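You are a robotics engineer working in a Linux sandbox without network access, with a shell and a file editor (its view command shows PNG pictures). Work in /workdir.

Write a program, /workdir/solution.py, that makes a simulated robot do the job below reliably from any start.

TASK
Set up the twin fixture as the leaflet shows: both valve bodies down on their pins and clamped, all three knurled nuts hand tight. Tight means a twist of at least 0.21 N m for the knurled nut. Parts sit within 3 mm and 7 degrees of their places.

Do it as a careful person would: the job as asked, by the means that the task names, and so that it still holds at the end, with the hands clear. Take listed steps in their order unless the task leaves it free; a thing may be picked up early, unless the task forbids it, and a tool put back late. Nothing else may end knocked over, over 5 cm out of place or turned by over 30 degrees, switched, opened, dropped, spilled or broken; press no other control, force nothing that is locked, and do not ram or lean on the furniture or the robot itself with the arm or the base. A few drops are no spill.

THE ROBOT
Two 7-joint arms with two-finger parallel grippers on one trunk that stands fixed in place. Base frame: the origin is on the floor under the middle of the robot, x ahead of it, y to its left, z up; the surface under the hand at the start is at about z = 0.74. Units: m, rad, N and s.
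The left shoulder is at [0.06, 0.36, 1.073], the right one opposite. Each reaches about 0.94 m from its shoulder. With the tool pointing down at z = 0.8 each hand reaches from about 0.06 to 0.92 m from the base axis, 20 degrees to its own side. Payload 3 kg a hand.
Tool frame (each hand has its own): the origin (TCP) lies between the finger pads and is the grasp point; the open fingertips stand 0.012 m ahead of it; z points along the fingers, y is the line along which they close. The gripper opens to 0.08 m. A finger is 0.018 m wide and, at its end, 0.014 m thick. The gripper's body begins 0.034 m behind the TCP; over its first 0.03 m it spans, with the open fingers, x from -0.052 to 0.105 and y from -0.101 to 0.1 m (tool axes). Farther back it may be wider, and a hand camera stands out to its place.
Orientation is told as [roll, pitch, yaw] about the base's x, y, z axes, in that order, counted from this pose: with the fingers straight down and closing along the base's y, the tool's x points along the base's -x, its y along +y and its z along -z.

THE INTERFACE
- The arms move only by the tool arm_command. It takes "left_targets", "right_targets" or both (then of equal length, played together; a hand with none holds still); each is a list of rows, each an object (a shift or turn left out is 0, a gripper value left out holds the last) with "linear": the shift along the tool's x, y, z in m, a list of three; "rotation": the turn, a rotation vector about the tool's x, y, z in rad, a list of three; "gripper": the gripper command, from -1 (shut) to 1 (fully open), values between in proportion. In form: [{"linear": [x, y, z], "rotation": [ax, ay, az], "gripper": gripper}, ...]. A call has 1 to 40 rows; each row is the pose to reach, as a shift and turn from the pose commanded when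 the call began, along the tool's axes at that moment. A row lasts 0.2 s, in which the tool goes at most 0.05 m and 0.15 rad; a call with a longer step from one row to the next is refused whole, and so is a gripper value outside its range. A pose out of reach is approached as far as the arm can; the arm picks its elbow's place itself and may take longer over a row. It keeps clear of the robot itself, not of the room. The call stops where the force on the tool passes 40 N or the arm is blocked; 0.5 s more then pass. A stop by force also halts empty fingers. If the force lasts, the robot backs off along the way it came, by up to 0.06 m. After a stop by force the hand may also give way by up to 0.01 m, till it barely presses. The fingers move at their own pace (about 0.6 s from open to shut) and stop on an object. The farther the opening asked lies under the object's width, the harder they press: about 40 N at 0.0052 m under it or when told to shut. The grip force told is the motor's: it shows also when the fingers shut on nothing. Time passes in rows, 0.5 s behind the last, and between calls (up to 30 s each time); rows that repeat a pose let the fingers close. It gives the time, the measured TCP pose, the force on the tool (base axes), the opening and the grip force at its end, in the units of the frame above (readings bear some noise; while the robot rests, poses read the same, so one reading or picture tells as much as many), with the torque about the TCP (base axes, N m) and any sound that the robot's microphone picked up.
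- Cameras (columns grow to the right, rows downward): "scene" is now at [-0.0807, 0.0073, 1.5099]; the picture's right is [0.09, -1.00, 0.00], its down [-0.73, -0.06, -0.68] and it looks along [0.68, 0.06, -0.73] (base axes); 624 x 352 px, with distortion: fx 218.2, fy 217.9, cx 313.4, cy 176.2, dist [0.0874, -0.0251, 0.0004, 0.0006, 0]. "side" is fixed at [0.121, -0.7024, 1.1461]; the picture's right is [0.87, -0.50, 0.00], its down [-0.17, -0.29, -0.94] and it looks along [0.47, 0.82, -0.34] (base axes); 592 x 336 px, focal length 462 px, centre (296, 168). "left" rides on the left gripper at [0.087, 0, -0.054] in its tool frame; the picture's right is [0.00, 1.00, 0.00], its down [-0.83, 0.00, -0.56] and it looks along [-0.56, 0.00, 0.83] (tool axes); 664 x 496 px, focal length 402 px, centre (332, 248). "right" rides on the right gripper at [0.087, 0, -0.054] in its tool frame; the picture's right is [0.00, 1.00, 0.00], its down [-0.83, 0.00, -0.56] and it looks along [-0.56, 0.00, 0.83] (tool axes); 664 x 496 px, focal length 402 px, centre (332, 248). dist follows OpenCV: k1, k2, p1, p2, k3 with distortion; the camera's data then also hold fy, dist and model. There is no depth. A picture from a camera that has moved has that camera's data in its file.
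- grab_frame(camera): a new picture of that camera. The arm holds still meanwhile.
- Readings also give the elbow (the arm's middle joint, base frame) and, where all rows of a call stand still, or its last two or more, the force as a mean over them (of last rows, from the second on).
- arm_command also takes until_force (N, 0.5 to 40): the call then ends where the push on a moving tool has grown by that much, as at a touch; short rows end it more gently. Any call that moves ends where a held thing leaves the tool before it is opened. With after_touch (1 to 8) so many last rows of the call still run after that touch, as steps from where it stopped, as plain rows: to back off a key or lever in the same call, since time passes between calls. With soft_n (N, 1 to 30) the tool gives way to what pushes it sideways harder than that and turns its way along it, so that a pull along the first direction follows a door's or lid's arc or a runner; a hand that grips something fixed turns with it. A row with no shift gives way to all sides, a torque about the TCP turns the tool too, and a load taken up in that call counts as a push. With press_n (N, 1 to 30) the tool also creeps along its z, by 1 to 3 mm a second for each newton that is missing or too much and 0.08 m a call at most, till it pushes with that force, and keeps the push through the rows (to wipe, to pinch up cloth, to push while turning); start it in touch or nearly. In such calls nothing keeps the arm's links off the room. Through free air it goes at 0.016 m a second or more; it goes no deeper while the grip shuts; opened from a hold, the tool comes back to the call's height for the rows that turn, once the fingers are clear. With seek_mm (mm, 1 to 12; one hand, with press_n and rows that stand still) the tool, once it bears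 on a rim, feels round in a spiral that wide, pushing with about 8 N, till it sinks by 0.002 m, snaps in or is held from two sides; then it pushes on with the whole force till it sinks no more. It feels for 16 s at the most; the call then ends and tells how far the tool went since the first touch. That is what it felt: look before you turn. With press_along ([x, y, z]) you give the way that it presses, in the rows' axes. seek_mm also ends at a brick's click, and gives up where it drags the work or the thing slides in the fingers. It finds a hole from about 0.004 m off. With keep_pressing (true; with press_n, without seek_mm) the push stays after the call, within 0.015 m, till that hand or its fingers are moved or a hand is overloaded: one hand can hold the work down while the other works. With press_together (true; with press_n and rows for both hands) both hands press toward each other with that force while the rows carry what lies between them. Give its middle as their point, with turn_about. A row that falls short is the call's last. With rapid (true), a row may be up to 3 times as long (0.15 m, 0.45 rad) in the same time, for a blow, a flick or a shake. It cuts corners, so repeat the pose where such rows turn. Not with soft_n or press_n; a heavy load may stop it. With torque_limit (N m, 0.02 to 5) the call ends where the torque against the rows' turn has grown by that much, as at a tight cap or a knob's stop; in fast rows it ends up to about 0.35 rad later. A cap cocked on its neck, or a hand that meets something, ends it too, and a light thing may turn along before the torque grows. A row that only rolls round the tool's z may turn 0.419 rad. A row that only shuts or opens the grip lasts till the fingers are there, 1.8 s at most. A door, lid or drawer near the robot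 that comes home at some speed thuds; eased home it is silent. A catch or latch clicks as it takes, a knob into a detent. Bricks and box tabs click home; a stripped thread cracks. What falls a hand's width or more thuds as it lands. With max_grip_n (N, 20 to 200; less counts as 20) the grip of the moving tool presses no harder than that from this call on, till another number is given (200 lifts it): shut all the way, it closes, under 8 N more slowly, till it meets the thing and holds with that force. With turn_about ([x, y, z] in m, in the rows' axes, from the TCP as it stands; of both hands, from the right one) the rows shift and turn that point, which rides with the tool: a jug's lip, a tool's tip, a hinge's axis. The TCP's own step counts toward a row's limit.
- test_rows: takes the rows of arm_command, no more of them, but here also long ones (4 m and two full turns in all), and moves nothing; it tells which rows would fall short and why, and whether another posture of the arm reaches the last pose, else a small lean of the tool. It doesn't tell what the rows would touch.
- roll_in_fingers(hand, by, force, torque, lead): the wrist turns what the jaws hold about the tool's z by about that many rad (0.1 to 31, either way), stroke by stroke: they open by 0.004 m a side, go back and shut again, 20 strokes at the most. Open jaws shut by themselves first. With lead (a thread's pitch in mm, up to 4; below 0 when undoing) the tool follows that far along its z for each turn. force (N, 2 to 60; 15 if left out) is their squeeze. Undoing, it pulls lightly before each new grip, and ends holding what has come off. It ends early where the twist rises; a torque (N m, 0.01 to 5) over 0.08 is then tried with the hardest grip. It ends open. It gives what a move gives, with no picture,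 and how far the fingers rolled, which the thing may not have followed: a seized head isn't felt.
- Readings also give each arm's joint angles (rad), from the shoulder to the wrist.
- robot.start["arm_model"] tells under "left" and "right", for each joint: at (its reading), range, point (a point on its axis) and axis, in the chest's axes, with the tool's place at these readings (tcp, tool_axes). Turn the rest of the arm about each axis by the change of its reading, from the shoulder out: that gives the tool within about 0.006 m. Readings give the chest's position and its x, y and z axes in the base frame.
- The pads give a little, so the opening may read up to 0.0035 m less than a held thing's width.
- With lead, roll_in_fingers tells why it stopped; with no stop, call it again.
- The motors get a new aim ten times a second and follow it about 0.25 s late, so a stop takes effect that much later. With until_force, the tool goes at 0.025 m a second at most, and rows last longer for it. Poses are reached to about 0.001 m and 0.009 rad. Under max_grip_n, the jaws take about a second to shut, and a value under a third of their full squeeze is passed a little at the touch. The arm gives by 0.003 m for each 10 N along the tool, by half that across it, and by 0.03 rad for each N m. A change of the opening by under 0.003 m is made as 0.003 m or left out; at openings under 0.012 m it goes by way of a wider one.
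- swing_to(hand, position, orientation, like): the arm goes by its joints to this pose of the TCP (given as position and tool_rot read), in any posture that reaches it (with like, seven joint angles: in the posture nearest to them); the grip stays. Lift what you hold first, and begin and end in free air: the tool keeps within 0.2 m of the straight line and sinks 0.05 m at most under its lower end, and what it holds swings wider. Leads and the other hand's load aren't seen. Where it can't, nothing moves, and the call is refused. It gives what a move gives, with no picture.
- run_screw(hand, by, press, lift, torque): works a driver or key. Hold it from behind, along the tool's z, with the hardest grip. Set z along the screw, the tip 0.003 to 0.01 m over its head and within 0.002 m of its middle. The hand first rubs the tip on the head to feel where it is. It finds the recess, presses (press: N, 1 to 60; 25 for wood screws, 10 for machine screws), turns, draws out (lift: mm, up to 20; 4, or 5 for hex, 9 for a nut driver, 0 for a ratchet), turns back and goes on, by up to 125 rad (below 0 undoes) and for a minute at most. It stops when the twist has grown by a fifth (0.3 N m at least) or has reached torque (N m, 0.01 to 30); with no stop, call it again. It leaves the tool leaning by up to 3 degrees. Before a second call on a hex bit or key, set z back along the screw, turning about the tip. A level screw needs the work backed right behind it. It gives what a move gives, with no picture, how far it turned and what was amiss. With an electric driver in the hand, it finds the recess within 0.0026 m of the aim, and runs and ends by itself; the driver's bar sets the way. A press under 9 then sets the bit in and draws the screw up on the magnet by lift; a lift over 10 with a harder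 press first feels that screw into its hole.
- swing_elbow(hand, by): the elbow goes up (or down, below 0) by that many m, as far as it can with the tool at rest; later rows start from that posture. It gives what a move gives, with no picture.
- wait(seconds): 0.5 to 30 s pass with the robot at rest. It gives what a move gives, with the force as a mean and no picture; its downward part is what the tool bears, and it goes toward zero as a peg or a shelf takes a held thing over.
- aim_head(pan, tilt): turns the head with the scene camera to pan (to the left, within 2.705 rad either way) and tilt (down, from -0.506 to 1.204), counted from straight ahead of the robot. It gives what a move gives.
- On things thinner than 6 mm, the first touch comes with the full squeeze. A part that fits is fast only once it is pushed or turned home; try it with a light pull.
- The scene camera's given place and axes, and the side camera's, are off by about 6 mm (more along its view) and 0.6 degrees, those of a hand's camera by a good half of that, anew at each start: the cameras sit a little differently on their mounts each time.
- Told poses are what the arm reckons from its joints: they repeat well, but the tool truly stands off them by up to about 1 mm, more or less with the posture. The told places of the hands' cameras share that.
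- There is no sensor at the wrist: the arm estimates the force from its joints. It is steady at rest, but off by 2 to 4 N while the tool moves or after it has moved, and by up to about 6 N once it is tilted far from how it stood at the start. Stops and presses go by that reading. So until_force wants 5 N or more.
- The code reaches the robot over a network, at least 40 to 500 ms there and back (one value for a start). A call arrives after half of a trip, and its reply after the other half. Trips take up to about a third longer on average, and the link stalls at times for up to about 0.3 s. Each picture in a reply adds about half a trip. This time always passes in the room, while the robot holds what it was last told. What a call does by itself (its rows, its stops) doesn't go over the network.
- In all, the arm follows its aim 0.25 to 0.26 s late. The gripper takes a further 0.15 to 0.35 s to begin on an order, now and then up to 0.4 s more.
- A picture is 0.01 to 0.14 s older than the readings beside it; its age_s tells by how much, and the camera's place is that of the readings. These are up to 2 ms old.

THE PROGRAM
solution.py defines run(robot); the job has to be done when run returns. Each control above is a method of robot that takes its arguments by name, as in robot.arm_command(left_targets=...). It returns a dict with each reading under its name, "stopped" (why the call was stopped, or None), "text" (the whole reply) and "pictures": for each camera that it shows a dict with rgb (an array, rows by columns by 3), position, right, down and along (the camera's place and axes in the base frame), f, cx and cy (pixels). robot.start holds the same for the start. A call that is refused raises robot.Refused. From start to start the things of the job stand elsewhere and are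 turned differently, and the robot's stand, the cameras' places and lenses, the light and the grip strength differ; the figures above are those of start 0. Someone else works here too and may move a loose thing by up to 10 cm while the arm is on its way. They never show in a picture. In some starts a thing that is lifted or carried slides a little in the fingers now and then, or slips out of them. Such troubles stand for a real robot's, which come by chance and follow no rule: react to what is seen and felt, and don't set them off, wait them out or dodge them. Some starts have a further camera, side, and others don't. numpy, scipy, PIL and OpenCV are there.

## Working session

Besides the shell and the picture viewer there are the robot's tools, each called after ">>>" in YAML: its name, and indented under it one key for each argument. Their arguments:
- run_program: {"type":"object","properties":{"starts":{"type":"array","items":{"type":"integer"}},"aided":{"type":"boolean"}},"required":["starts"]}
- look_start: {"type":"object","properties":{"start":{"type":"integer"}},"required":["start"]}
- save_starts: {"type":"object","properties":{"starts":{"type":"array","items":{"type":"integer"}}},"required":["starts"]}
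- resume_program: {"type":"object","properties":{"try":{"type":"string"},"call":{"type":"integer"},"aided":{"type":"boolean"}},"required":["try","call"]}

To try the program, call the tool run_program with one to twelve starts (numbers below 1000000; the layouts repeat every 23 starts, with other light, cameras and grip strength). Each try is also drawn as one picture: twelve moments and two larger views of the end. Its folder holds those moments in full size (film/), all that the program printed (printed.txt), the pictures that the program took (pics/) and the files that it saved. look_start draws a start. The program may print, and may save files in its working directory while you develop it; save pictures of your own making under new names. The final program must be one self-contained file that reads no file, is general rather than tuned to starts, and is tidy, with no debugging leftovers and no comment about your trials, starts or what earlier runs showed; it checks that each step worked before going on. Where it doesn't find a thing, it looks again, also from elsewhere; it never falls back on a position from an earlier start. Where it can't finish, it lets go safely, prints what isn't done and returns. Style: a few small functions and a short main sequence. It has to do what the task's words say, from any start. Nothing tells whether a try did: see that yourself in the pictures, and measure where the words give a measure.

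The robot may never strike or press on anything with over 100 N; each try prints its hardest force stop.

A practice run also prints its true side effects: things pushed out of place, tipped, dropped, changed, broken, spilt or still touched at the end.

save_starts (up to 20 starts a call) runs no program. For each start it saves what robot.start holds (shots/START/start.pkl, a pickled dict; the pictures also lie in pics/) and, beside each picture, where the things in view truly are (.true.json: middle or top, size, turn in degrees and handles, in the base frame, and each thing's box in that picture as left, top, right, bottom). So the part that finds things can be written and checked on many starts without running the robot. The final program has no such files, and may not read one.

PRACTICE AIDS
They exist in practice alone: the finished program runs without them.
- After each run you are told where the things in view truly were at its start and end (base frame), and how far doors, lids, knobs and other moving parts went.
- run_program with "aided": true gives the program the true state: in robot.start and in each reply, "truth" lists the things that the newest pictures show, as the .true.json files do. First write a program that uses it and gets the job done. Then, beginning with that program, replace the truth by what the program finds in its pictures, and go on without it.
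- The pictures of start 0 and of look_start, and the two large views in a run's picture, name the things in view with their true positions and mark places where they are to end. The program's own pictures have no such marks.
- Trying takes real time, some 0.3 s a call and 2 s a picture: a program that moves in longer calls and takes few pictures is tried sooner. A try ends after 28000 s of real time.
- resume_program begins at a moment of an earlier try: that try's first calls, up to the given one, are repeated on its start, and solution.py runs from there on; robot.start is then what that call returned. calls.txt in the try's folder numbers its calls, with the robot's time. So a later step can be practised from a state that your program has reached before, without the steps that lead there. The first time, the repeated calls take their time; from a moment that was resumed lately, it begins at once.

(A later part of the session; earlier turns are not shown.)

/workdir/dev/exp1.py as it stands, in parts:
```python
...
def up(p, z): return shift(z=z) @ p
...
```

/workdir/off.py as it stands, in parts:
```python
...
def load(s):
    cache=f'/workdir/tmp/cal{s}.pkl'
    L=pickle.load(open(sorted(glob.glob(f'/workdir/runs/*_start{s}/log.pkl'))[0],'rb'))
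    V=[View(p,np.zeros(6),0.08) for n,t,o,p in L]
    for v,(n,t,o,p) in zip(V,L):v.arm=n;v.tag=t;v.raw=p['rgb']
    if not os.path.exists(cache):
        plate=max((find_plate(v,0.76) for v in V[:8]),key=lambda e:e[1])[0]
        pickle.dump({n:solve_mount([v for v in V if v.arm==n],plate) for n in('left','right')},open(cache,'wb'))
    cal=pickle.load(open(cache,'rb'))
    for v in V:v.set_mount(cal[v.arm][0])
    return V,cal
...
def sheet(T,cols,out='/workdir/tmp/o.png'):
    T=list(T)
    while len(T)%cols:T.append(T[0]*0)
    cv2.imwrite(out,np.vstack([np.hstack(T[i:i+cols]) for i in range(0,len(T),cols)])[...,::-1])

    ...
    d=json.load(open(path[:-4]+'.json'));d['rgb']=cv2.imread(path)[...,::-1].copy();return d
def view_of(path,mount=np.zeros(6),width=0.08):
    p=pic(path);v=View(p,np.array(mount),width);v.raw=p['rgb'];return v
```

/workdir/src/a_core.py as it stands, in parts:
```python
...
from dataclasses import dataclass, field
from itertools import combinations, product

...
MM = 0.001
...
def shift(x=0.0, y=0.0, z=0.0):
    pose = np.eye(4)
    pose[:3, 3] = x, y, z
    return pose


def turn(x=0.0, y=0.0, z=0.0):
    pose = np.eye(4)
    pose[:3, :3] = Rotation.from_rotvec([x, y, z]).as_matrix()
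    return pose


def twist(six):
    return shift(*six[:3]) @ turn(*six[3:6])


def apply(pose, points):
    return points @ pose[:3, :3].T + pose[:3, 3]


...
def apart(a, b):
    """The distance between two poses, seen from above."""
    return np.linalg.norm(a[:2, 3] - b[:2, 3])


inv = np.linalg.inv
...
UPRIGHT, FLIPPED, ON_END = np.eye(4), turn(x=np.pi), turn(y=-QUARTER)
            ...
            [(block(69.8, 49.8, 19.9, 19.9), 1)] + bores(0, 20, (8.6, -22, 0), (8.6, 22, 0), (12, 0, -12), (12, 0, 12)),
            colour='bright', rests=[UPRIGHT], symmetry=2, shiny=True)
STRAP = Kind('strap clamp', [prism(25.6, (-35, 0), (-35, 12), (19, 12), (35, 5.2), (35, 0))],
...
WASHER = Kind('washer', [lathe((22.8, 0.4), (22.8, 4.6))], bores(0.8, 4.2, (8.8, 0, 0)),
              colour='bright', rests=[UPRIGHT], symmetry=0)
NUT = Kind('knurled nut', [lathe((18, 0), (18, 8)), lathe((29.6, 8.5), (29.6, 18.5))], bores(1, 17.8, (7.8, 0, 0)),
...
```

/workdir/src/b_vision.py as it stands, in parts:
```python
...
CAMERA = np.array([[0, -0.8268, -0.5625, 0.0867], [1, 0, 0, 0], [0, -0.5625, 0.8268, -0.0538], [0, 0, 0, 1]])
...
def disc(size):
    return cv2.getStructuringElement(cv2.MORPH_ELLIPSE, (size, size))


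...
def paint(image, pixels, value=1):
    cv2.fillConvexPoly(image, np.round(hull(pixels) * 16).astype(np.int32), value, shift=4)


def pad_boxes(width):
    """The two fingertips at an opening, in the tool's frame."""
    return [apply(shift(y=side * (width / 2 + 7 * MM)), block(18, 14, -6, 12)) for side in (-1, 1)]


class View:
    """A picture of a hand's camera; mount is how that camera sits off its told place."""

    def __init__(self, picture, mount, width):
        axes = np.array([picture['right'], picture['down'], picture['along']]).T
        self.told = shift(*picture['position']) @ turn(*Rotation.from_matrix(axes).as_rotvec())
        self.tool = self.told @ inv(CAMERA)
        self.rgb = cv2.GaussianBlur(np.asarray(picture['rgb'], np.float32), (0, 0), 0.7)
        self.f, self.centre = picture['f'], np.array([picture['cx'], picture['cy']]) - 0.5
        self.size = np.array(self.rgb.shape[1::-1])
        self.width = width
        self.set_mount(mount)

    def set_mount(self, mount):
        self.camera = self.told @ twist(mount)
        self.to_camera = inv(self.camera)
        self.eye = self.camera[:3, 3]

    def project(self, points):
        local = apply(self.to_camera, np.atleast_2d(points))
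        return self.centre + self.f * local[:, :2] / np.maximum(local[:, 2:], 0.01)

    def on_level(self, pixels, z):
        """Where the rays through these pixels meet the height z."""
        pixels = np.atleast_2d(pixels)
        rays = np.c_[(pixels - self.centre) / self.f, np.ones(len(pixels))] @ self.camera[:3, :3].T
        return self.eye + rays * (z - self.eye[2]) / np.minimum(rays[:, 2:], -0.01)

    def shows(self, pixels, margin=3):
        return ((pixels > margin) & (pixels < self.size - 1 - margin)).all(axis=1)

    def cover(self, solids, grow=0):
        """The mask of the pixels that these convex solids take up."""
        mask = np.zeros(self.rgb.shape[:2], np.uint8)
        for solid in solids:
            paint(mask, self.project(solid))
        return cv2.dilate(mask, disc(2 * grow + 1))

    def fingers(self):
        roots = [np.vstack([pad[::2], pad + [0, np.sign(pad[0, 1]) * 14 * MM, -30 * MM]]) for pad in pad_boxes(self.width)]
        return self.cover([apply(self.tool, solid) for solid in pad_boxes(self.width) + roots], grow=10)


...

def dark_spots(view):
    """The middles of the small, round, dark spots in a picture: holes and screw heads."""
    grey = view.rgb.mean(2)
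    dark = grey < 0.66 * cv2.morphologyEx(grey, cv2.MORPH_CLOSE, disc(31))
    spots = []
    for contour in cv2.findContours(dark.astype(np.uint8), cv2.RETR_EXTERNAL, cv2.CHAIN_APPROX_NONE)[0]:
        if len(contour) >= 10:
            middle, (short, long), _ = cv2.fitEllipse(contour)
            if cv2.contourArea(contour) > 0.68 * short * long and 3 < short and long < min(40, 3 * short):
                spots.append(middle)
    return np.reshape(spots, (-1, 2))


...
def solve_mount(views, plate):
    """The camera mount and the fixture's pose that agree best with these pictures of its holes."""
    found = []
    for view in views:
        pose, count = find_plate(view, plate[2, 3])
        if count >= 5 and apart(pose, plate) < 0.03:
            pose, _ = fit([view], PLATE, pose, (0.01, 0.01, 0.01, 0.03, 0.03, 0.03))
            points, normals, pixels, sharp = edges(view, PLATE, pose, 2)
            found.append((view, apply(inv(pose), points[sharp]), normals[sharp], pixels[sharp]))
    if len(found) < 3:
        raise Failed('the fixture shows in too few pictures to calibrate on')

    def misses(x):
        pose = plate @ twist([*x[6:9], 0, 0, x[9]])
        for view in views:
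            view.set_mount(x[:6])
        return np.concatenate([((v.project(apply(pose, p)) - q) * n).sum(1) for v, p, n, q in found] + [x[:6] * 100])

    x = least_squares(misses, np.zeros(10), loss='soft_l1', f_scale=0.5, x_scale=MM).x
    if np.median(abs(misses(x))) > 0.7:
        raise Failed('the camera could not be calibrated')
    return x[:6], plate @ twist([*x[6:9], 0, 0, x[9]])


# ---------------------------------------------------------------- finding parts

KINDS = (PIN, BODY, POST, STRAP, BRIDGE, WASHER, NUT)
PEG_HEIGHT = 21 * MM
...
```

View /workdir/tmp/o.png

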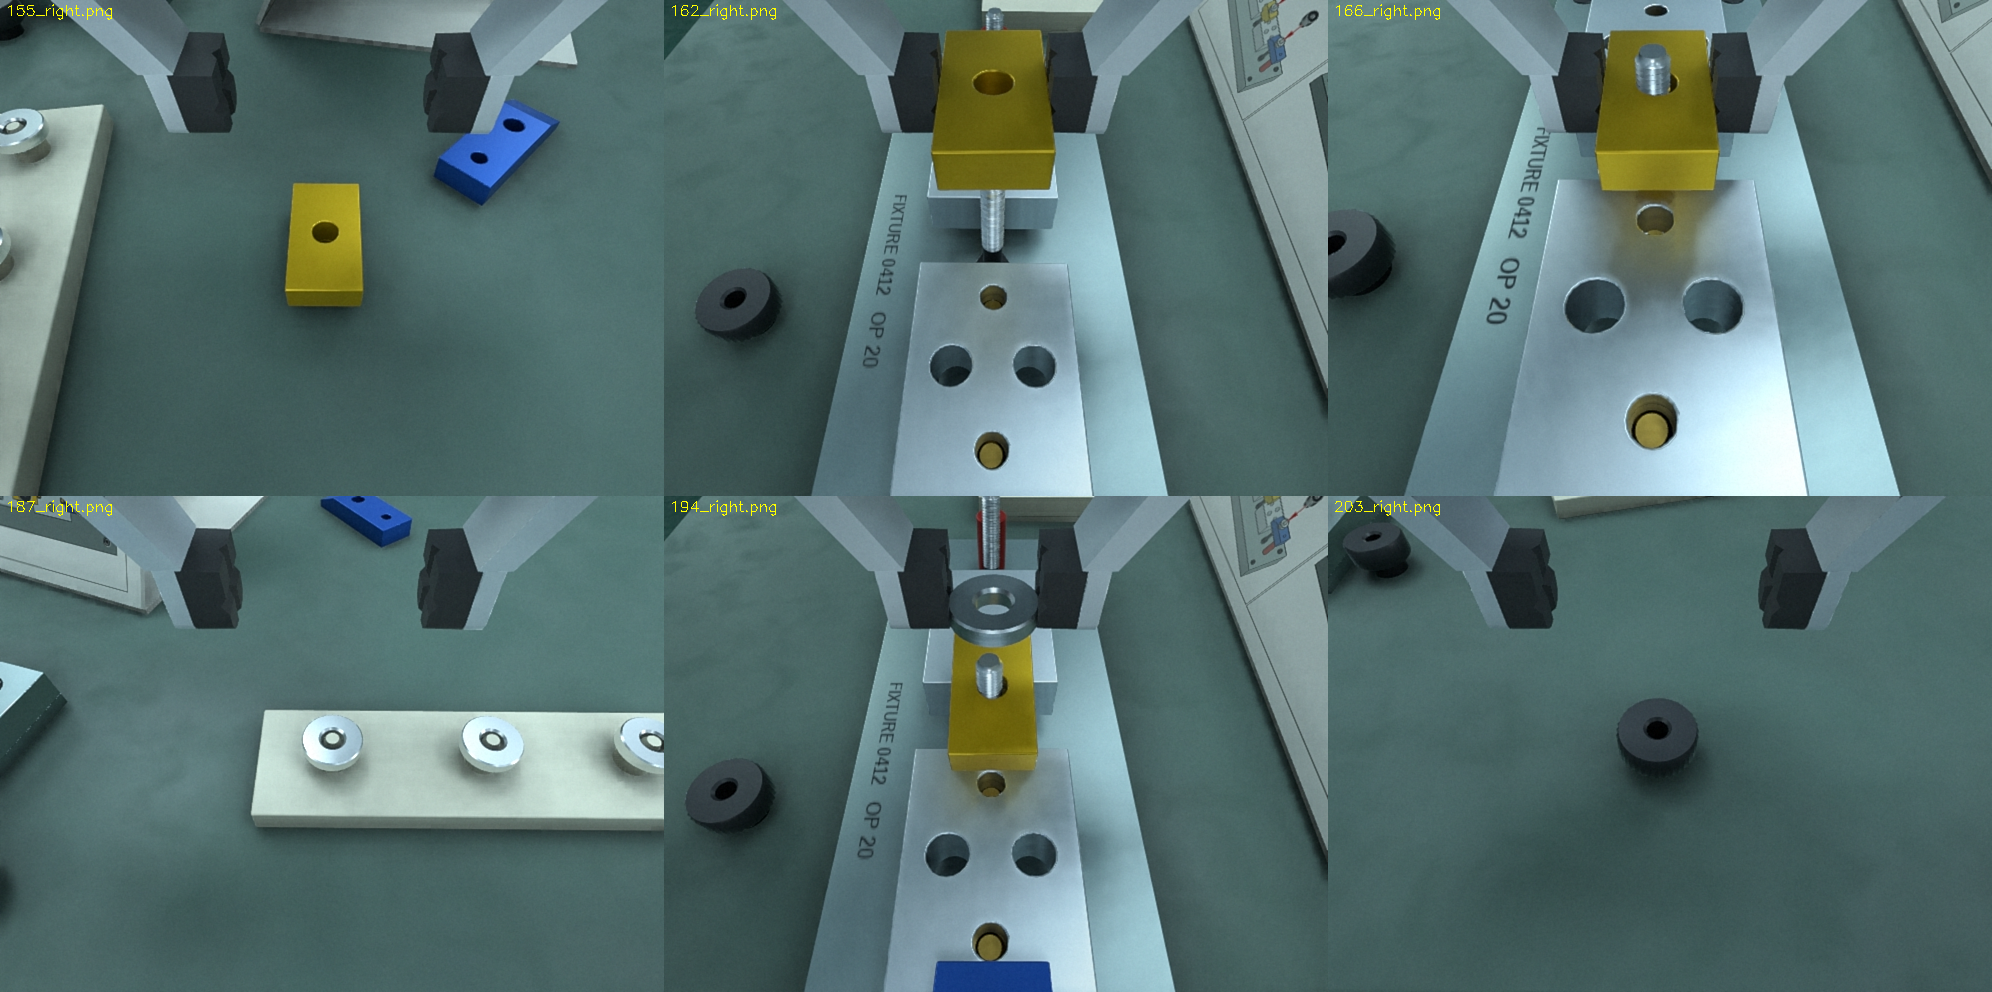

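```bash
cd /workdir; python3 - <<'E'
p='src/b_vision.py';s=open(p).read()
i=s.index('\n\n# ---------------------------------------------------------------- finding parts')
s=s[:i]
s=s.replace('''    """A picture of a hand's camera; mount is how that camera sits off its told place."""

    def __init__(self, picture, mount, width):
        axes = np.array([picture['right'], picture['down'], picture['along']]).T
        self.told = shift(*picture['position']) @ turn(*Rotation.from_matrix(axes).as_rotvec())
        self.tool = self.told @ inv(CAMERA)
''','''    """A picture of a hand's camera, taken with the fingers this wide apart."""

    def __init__(self, picture, width):
        axes = np.array([picture['right'], picture['down'], picture['along']]).T
        self.told = shift(*picture['position']) @ turn(*Rotation.from_matrix(axes).as_rotvec())
''')
s=s.replace('''        self.set_mount(mount)

    def set_mount(self, mount):
        self.camera = self.told @ twist(mount)
        self.to_camera = inv(self.camera)
        self.eye = self.camera[:3, 3]
''','''        self.correct(np.eye(4), np.eye(4))

    def correct(self, mount, base):
        """Takes in how the camera sits off its told place on the hand, and the arm off its own."""
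        self.tool, self.camera = base @ self.told @ inv(CAMERA), base @ self.told @ mount
        self.to_camera, self.eye = inv(self.camera), self.camera[:3, 3]
''')
s=s.replace('''    def cover(self, solids, grow=0):
        """The mask of the pixels that these convex solids take up."""
        mask = np.zeros(self.rgb.shape[:2], np.uint8)
        for solid in solids:
            paint(mask, self.project(solid))
        return cv2.dilate(mask, disc(2 * grow + 1))

    def fingers(self):
        roots = [np.vstack([pad[::2], pad + [0, np.sign(pad[0, 1]) * 14 * MM, -30 * MM]]) for pad in pad_boxes(self.width)]
        return self.cover([apply(self.tool, solid) for solid in pad_boxes(self.width) + roots], grow=10)
''','''    def cover(self, solids):
        """The mask of the pixels that these convex solids take up."""
        mask = np.zeros(self.rgb.shape[:2], np.uint8)
        for solid in solids:
            paint(mask, self.project(solid))
        return mask

    @cached_property
    def free(self):
        """The mask of the pixels that the fingers leave free."""
        pads = pad_boxes(self.width)
        roots = [np.vstack([pad[::2], pad + [0, np.sign(pad[0, 1]) * 14 * MM, -30 * MM]]) for pad in pads]
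        return 1 - cv2.dilate(self.cover([apply(self.tool, solid) for solid in pads + roots]), disc(13))

    def sees(self, points):
        pixels = self.project(points)
        return self.shows(pixels, 0).all() and self.free[tuple(pixels.astype(int).T[::-1])].all()

    @cached_property
    def masks(self):
        """The pixels sorted by their colour against the bench's own green."""
        sample = self.rgb[::4, ::4].reshape(-1, 3)
        green = (sample[:, 1] > 1.22 * sample[:, 0]) & (sample[:, 1] > 0.95 * sample[:, 2])
        image = cv2.GaussianBlur(self.rgb, (0, 0), 0.8) / np.median(sample[green] if green.any() else sample, axis=0) + 0.02
        red, light, blue = image[..., 0] / image[..., 1], image[..., 1], image[..., 2] / image[..., 1]
        masks = {'red': (red > 2.0) & (blue > 0.7), 'yellow': (blue < 0.84) & (red > 1.08), 'blue': blue > 1.38}
        plain = ~(masks['red'] | masks['yellow'] | masks['blue'])
        masks['dark'] = plain & ((blue > 1.055) & (light < 1.3) | (light < 0.36))
        masks['bench'] = plain & (red < 1.12) & (abs(blue - 1) < 0.08) & (light > 0.3)
        return {name: cv2.morphologyEx(mask.astype(np.uint8), cv2.MORPH_CLOSE, disc(3)) & self.free for name, mask in masks.items()}
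''')
s=s.replace("view.set_mount(x[:6])","view.correct(twist(x[:6]), np.eye(4))").replace("return x[:6], plate @","return twist(x[:6]), plate @")
s=s.replace('''def dark_spots(view):''','''def dark_spots(view, contrast=0.66):''').replace("grey < 0.66 *","grey < contrast *")
open(p,'w').write(s)
p='src/a_core.py';s=open(p).read()
s=s.replace("from itertools","from functools import cached_property\nfrom itertools")
s=s.replace("colour='bright', rests=[UPRIGHT], symmetry=2","rests=[UPRIGHT], symmetry=2").replace("colour='bright', rests=[UPRIGHT], symmetry=0","rests=[UPRIGHT], symmetry=0")
open(p,'w').write(s)
s=open('off.py').read()
s=s.replace("View(p,np.zeros(6),0.08)","View(p,0.08)").replace("cal{s}.pkl","cal2_{s}.pkl").replace("v.set_mount(cal[v.arm][0])","v.correct(cal[v.arm][0],cal['left'][1]@inv(cal[v.arm][1]))")
s=s.replace("def view_of(path,mount=np.zeros(6),width=0.08):","def view_of(path,mount=np.eye(4),width=0.08,base=np.eye(4)):").replace("v=View(p,np.array(mount),width);","v=View(p,width);v.correct(mount,base);")
open('off.py','w').write(s)
E
cat > t10.py <<'E'
from off import *
T=[]
for s in (2,3,4,6,12,14,16,17):
    V,cal=load(s);z=cal['left'][1][2,3]-.02
    corners=np.array([[0.2,-0.8,z],[1.2,-0.8,z],[1.2,0.9,z],[0.2,0.9,z]])
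    seen=np.zeros((500,850));bare=seen.copy()
    g=np.stack(np.meshgrid(0.2+np.arange(500)*.002,-0.8+np.arange(850)*.002,z,indexing='ij'),-1).reshape(-1,3)
    for v in V:
        px=v.project(g).astype(np.float32).reshape(500,850,2)
        seen+=cv2.remap(v.free,px,None,cv2.INTER_NEAREST);bare+=cv2.remap(v.masks['bench'],px,None,cv2.INTER_NEAREST)
    im=np.stack([bare/(seen+1e-9),bare/(seen+1e-9),np.minimum(seen/4,1)],-1)*255
    T.append(cv2.resize(im[::-1,::-1].astype(np.uint8),(640,376),interpolation=cv2.INTER_AREA))
sheet(T,3)
E
python3 t10.py
```

```text
(no output)
```

View /workdir/tmp/o.png

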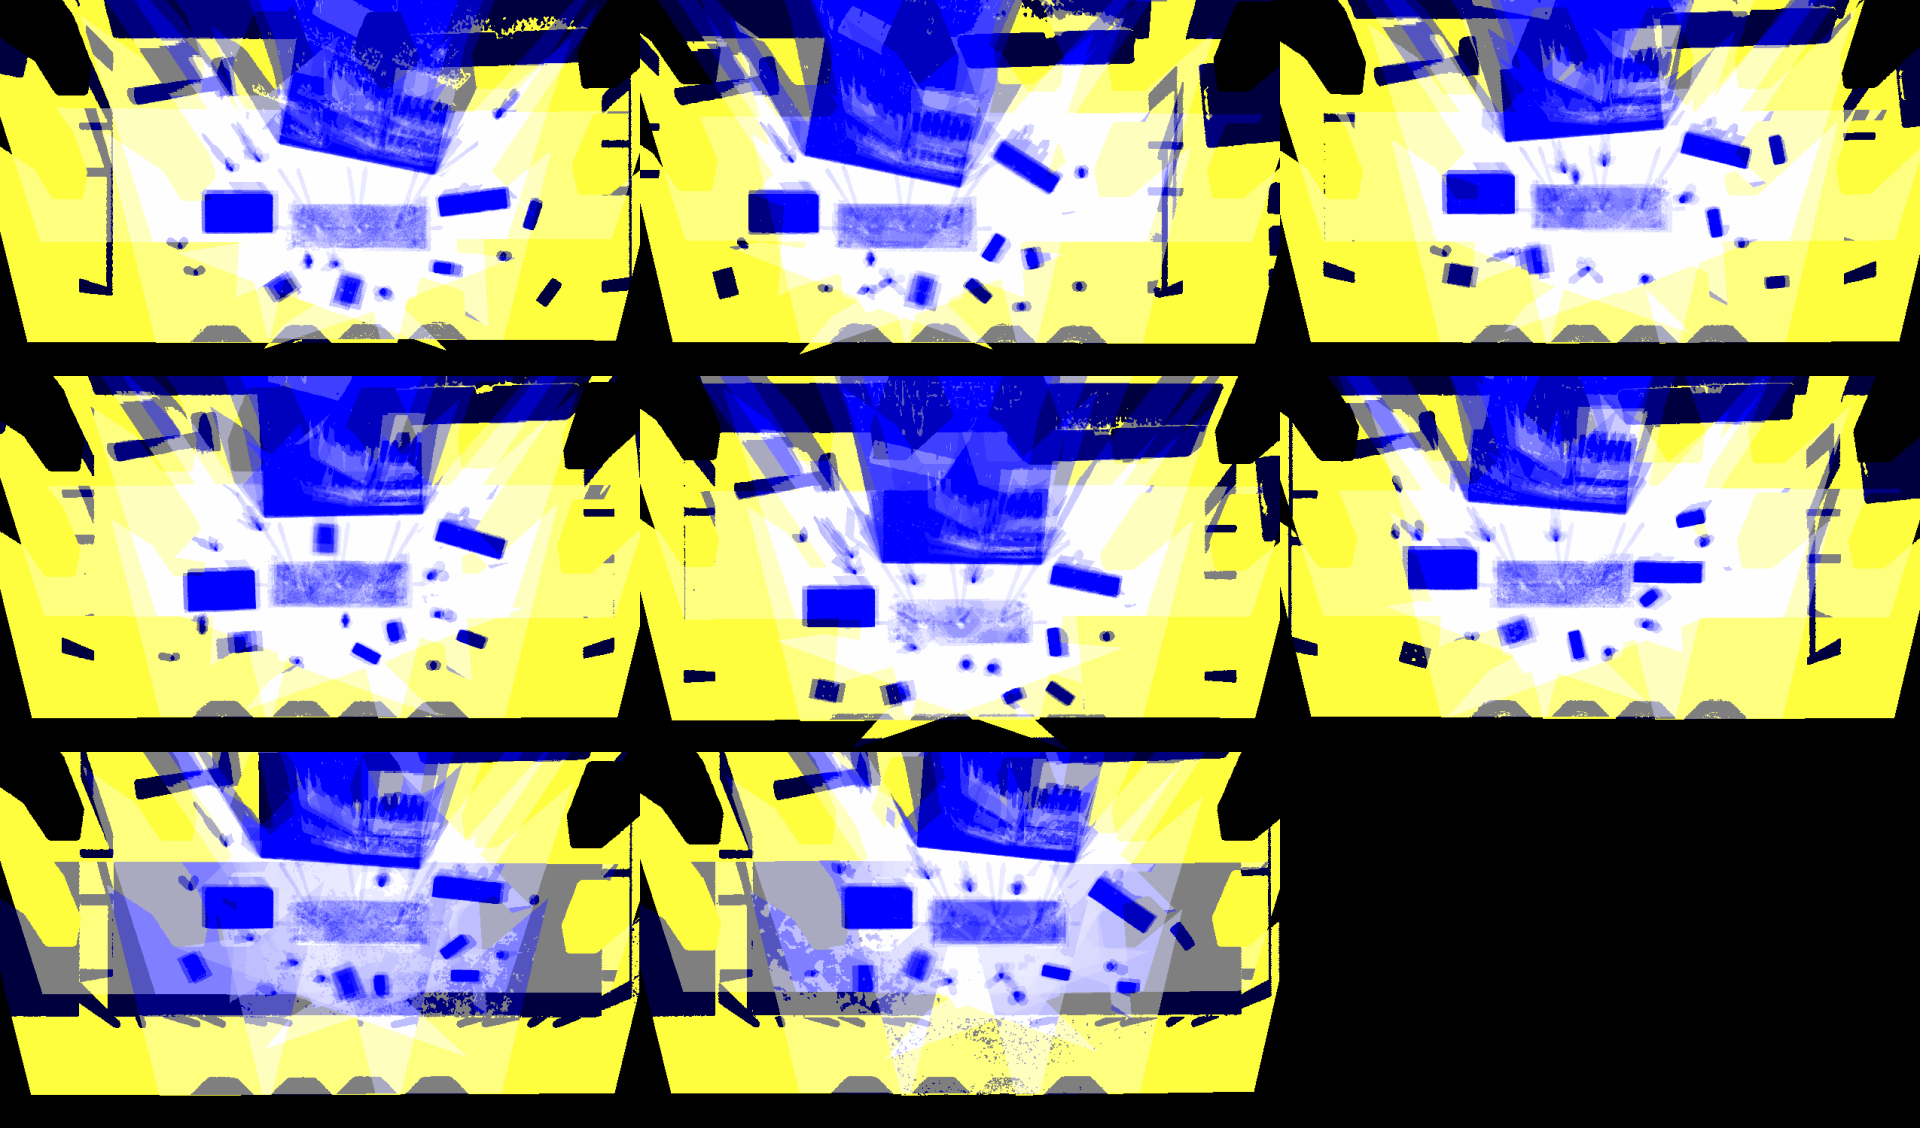

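```bash
cd /workdir; python3 - <<'E'
exec(open('/workdir/off.py').read())
for s in range(23):
    L=pickle.load(open(f'shots/{s}/start.pkl','rb'))
    print(s,'side' in L['pictures'],end='; ')
V,cal=load(12)
ims=[V[i].raw[::-1,::-1] for i in (3,4)]
S=pickle.load(open('shots/12/start.pkl','rb'))['pictures']
k='side' if 'side' in S else 'scene'
im=cv2.resize(S[k]['rgb'],None,fx=2,fy=2,interpolation=cv2.INTER_CUBIC)
o=np.zeros((496+im.shape[0],1328,3),np.uint8);o[:496]=np.hstack(ims);o[496:,:im.shape[1]]=im
cv2.imwrite('tmp/o.png',o[...,::-1]);print(k,cal['left'][1][:3,3])
E
```

```text
0 True; 1 True; 2 True; 3 True; 4 True; 5 True; 6 True; 7 True; 8 True; 9 True; 10 True; 11 True; 12 True; 13 True; 14 True; 15 True; 16 True; 17 True; 18 True; 19 True; 20 True; 21 True; 22 True; side [0.54 0.05 0.76]
```

View /workdir/tmp/o.png

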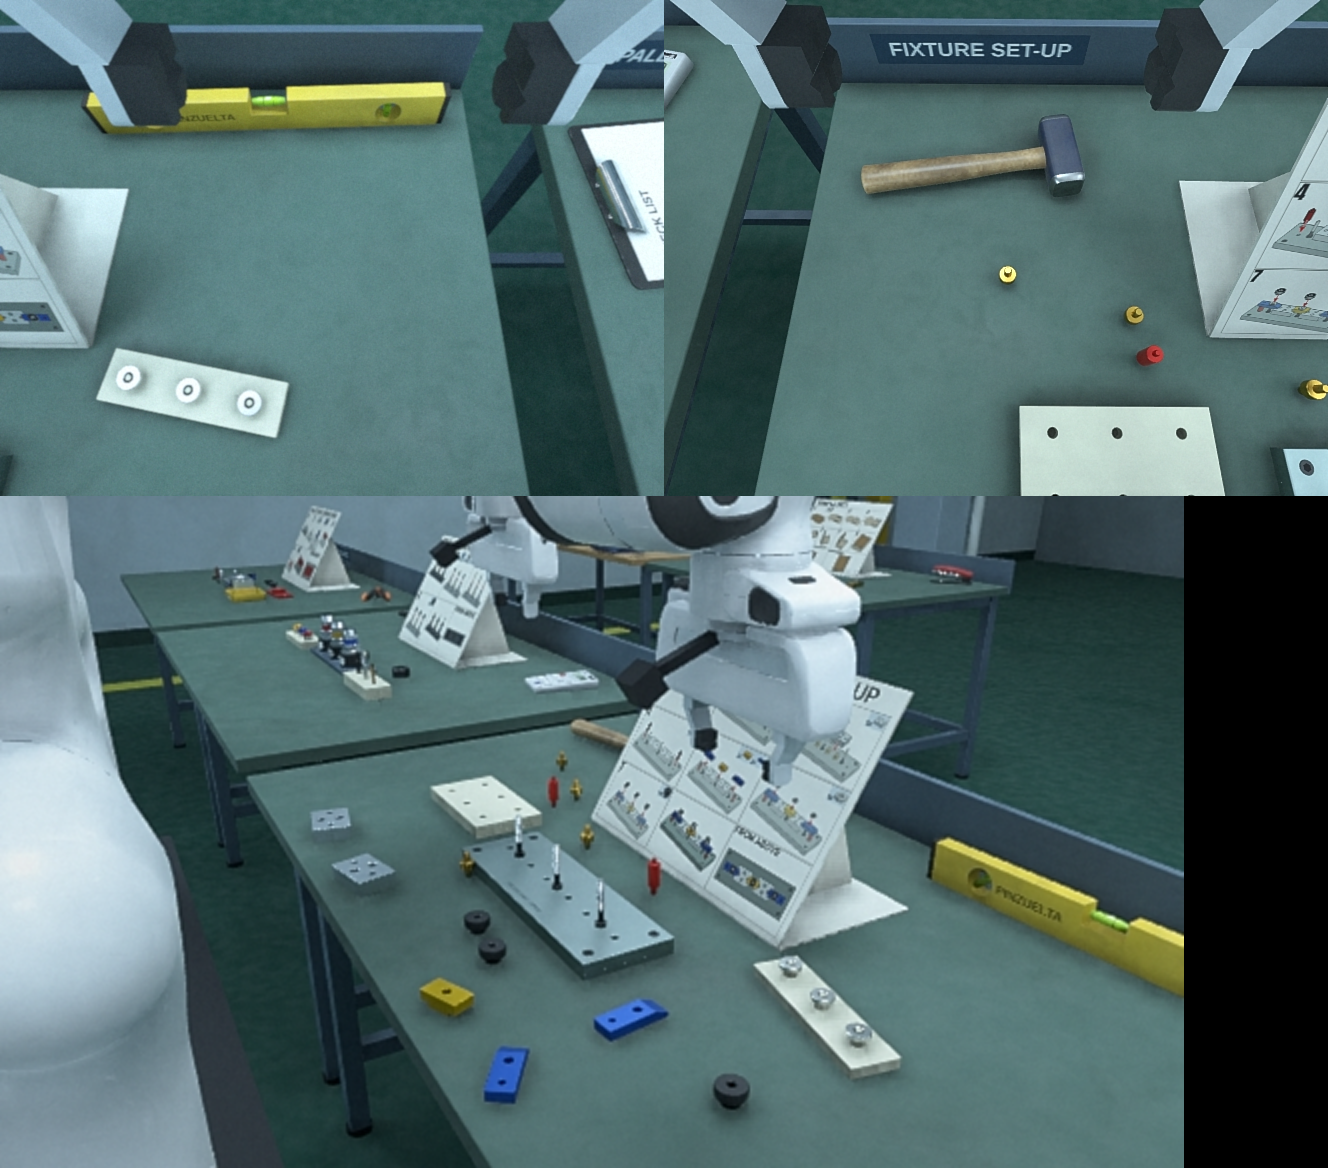

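```bash
cd /workdir; python3 - <<'E'
exec(open('/workdir/off.py').read())
S=pickle.load(open('shots/12/start.pkl','rb'))['pictures']['side']
v=View(S,0.08)
px=lambda x,y:np.array([x/2,(y-496)/2])
A,B,C=v.on_level(np.array([px(592,820),px(781,945),px(907,908)]),.742);print(A*1e3,B*1e3,C*1e3,np.linalg.norm(A-B),np.linalg.norm(C-B))
p=px(913,692);r=np.r_[(p-v.centre)/v.f,1]@v.camera[:3,:3].T;n=(A-B);t=(B-v.eye)@n/(r@n);print((v.eye+t*r-B)*1e3)
V,cal=load(12)
f=lambda v,x,y:v.on_level(np.array([663-x,495-y]),.743)[0]*1e3
print(f(V[3],95,347),f(V[3],128,189),f(V[4],1209-664,337),f(V[4],1180-664,181))
print('level',f(V[3],440,123),'hammer',f(V[4],1065-664,195),'edge',f(V[3],528,490),f(V[4],757-664,490))
E
```

```text
[691.32 240.27 742.  ] [ 701.13 -163.42  742.  ] [ 883.61 -167.52  742.  ] 0.4038040557020555 0.18252319372082731
[150.95   3.67 258.17]
[ 694.1  -172.69  743.  ] [ 885.17 -169.22  743.  ] [699.56 252.58 743.  ] [890.87 250.78 743.  ]
level [ 986.6  -563.96  743.  ] hammer [869.58 394.3  743.  ] edge [ 564.53 -598.81  743.  ] [556.82 694.85 743.  ]
```

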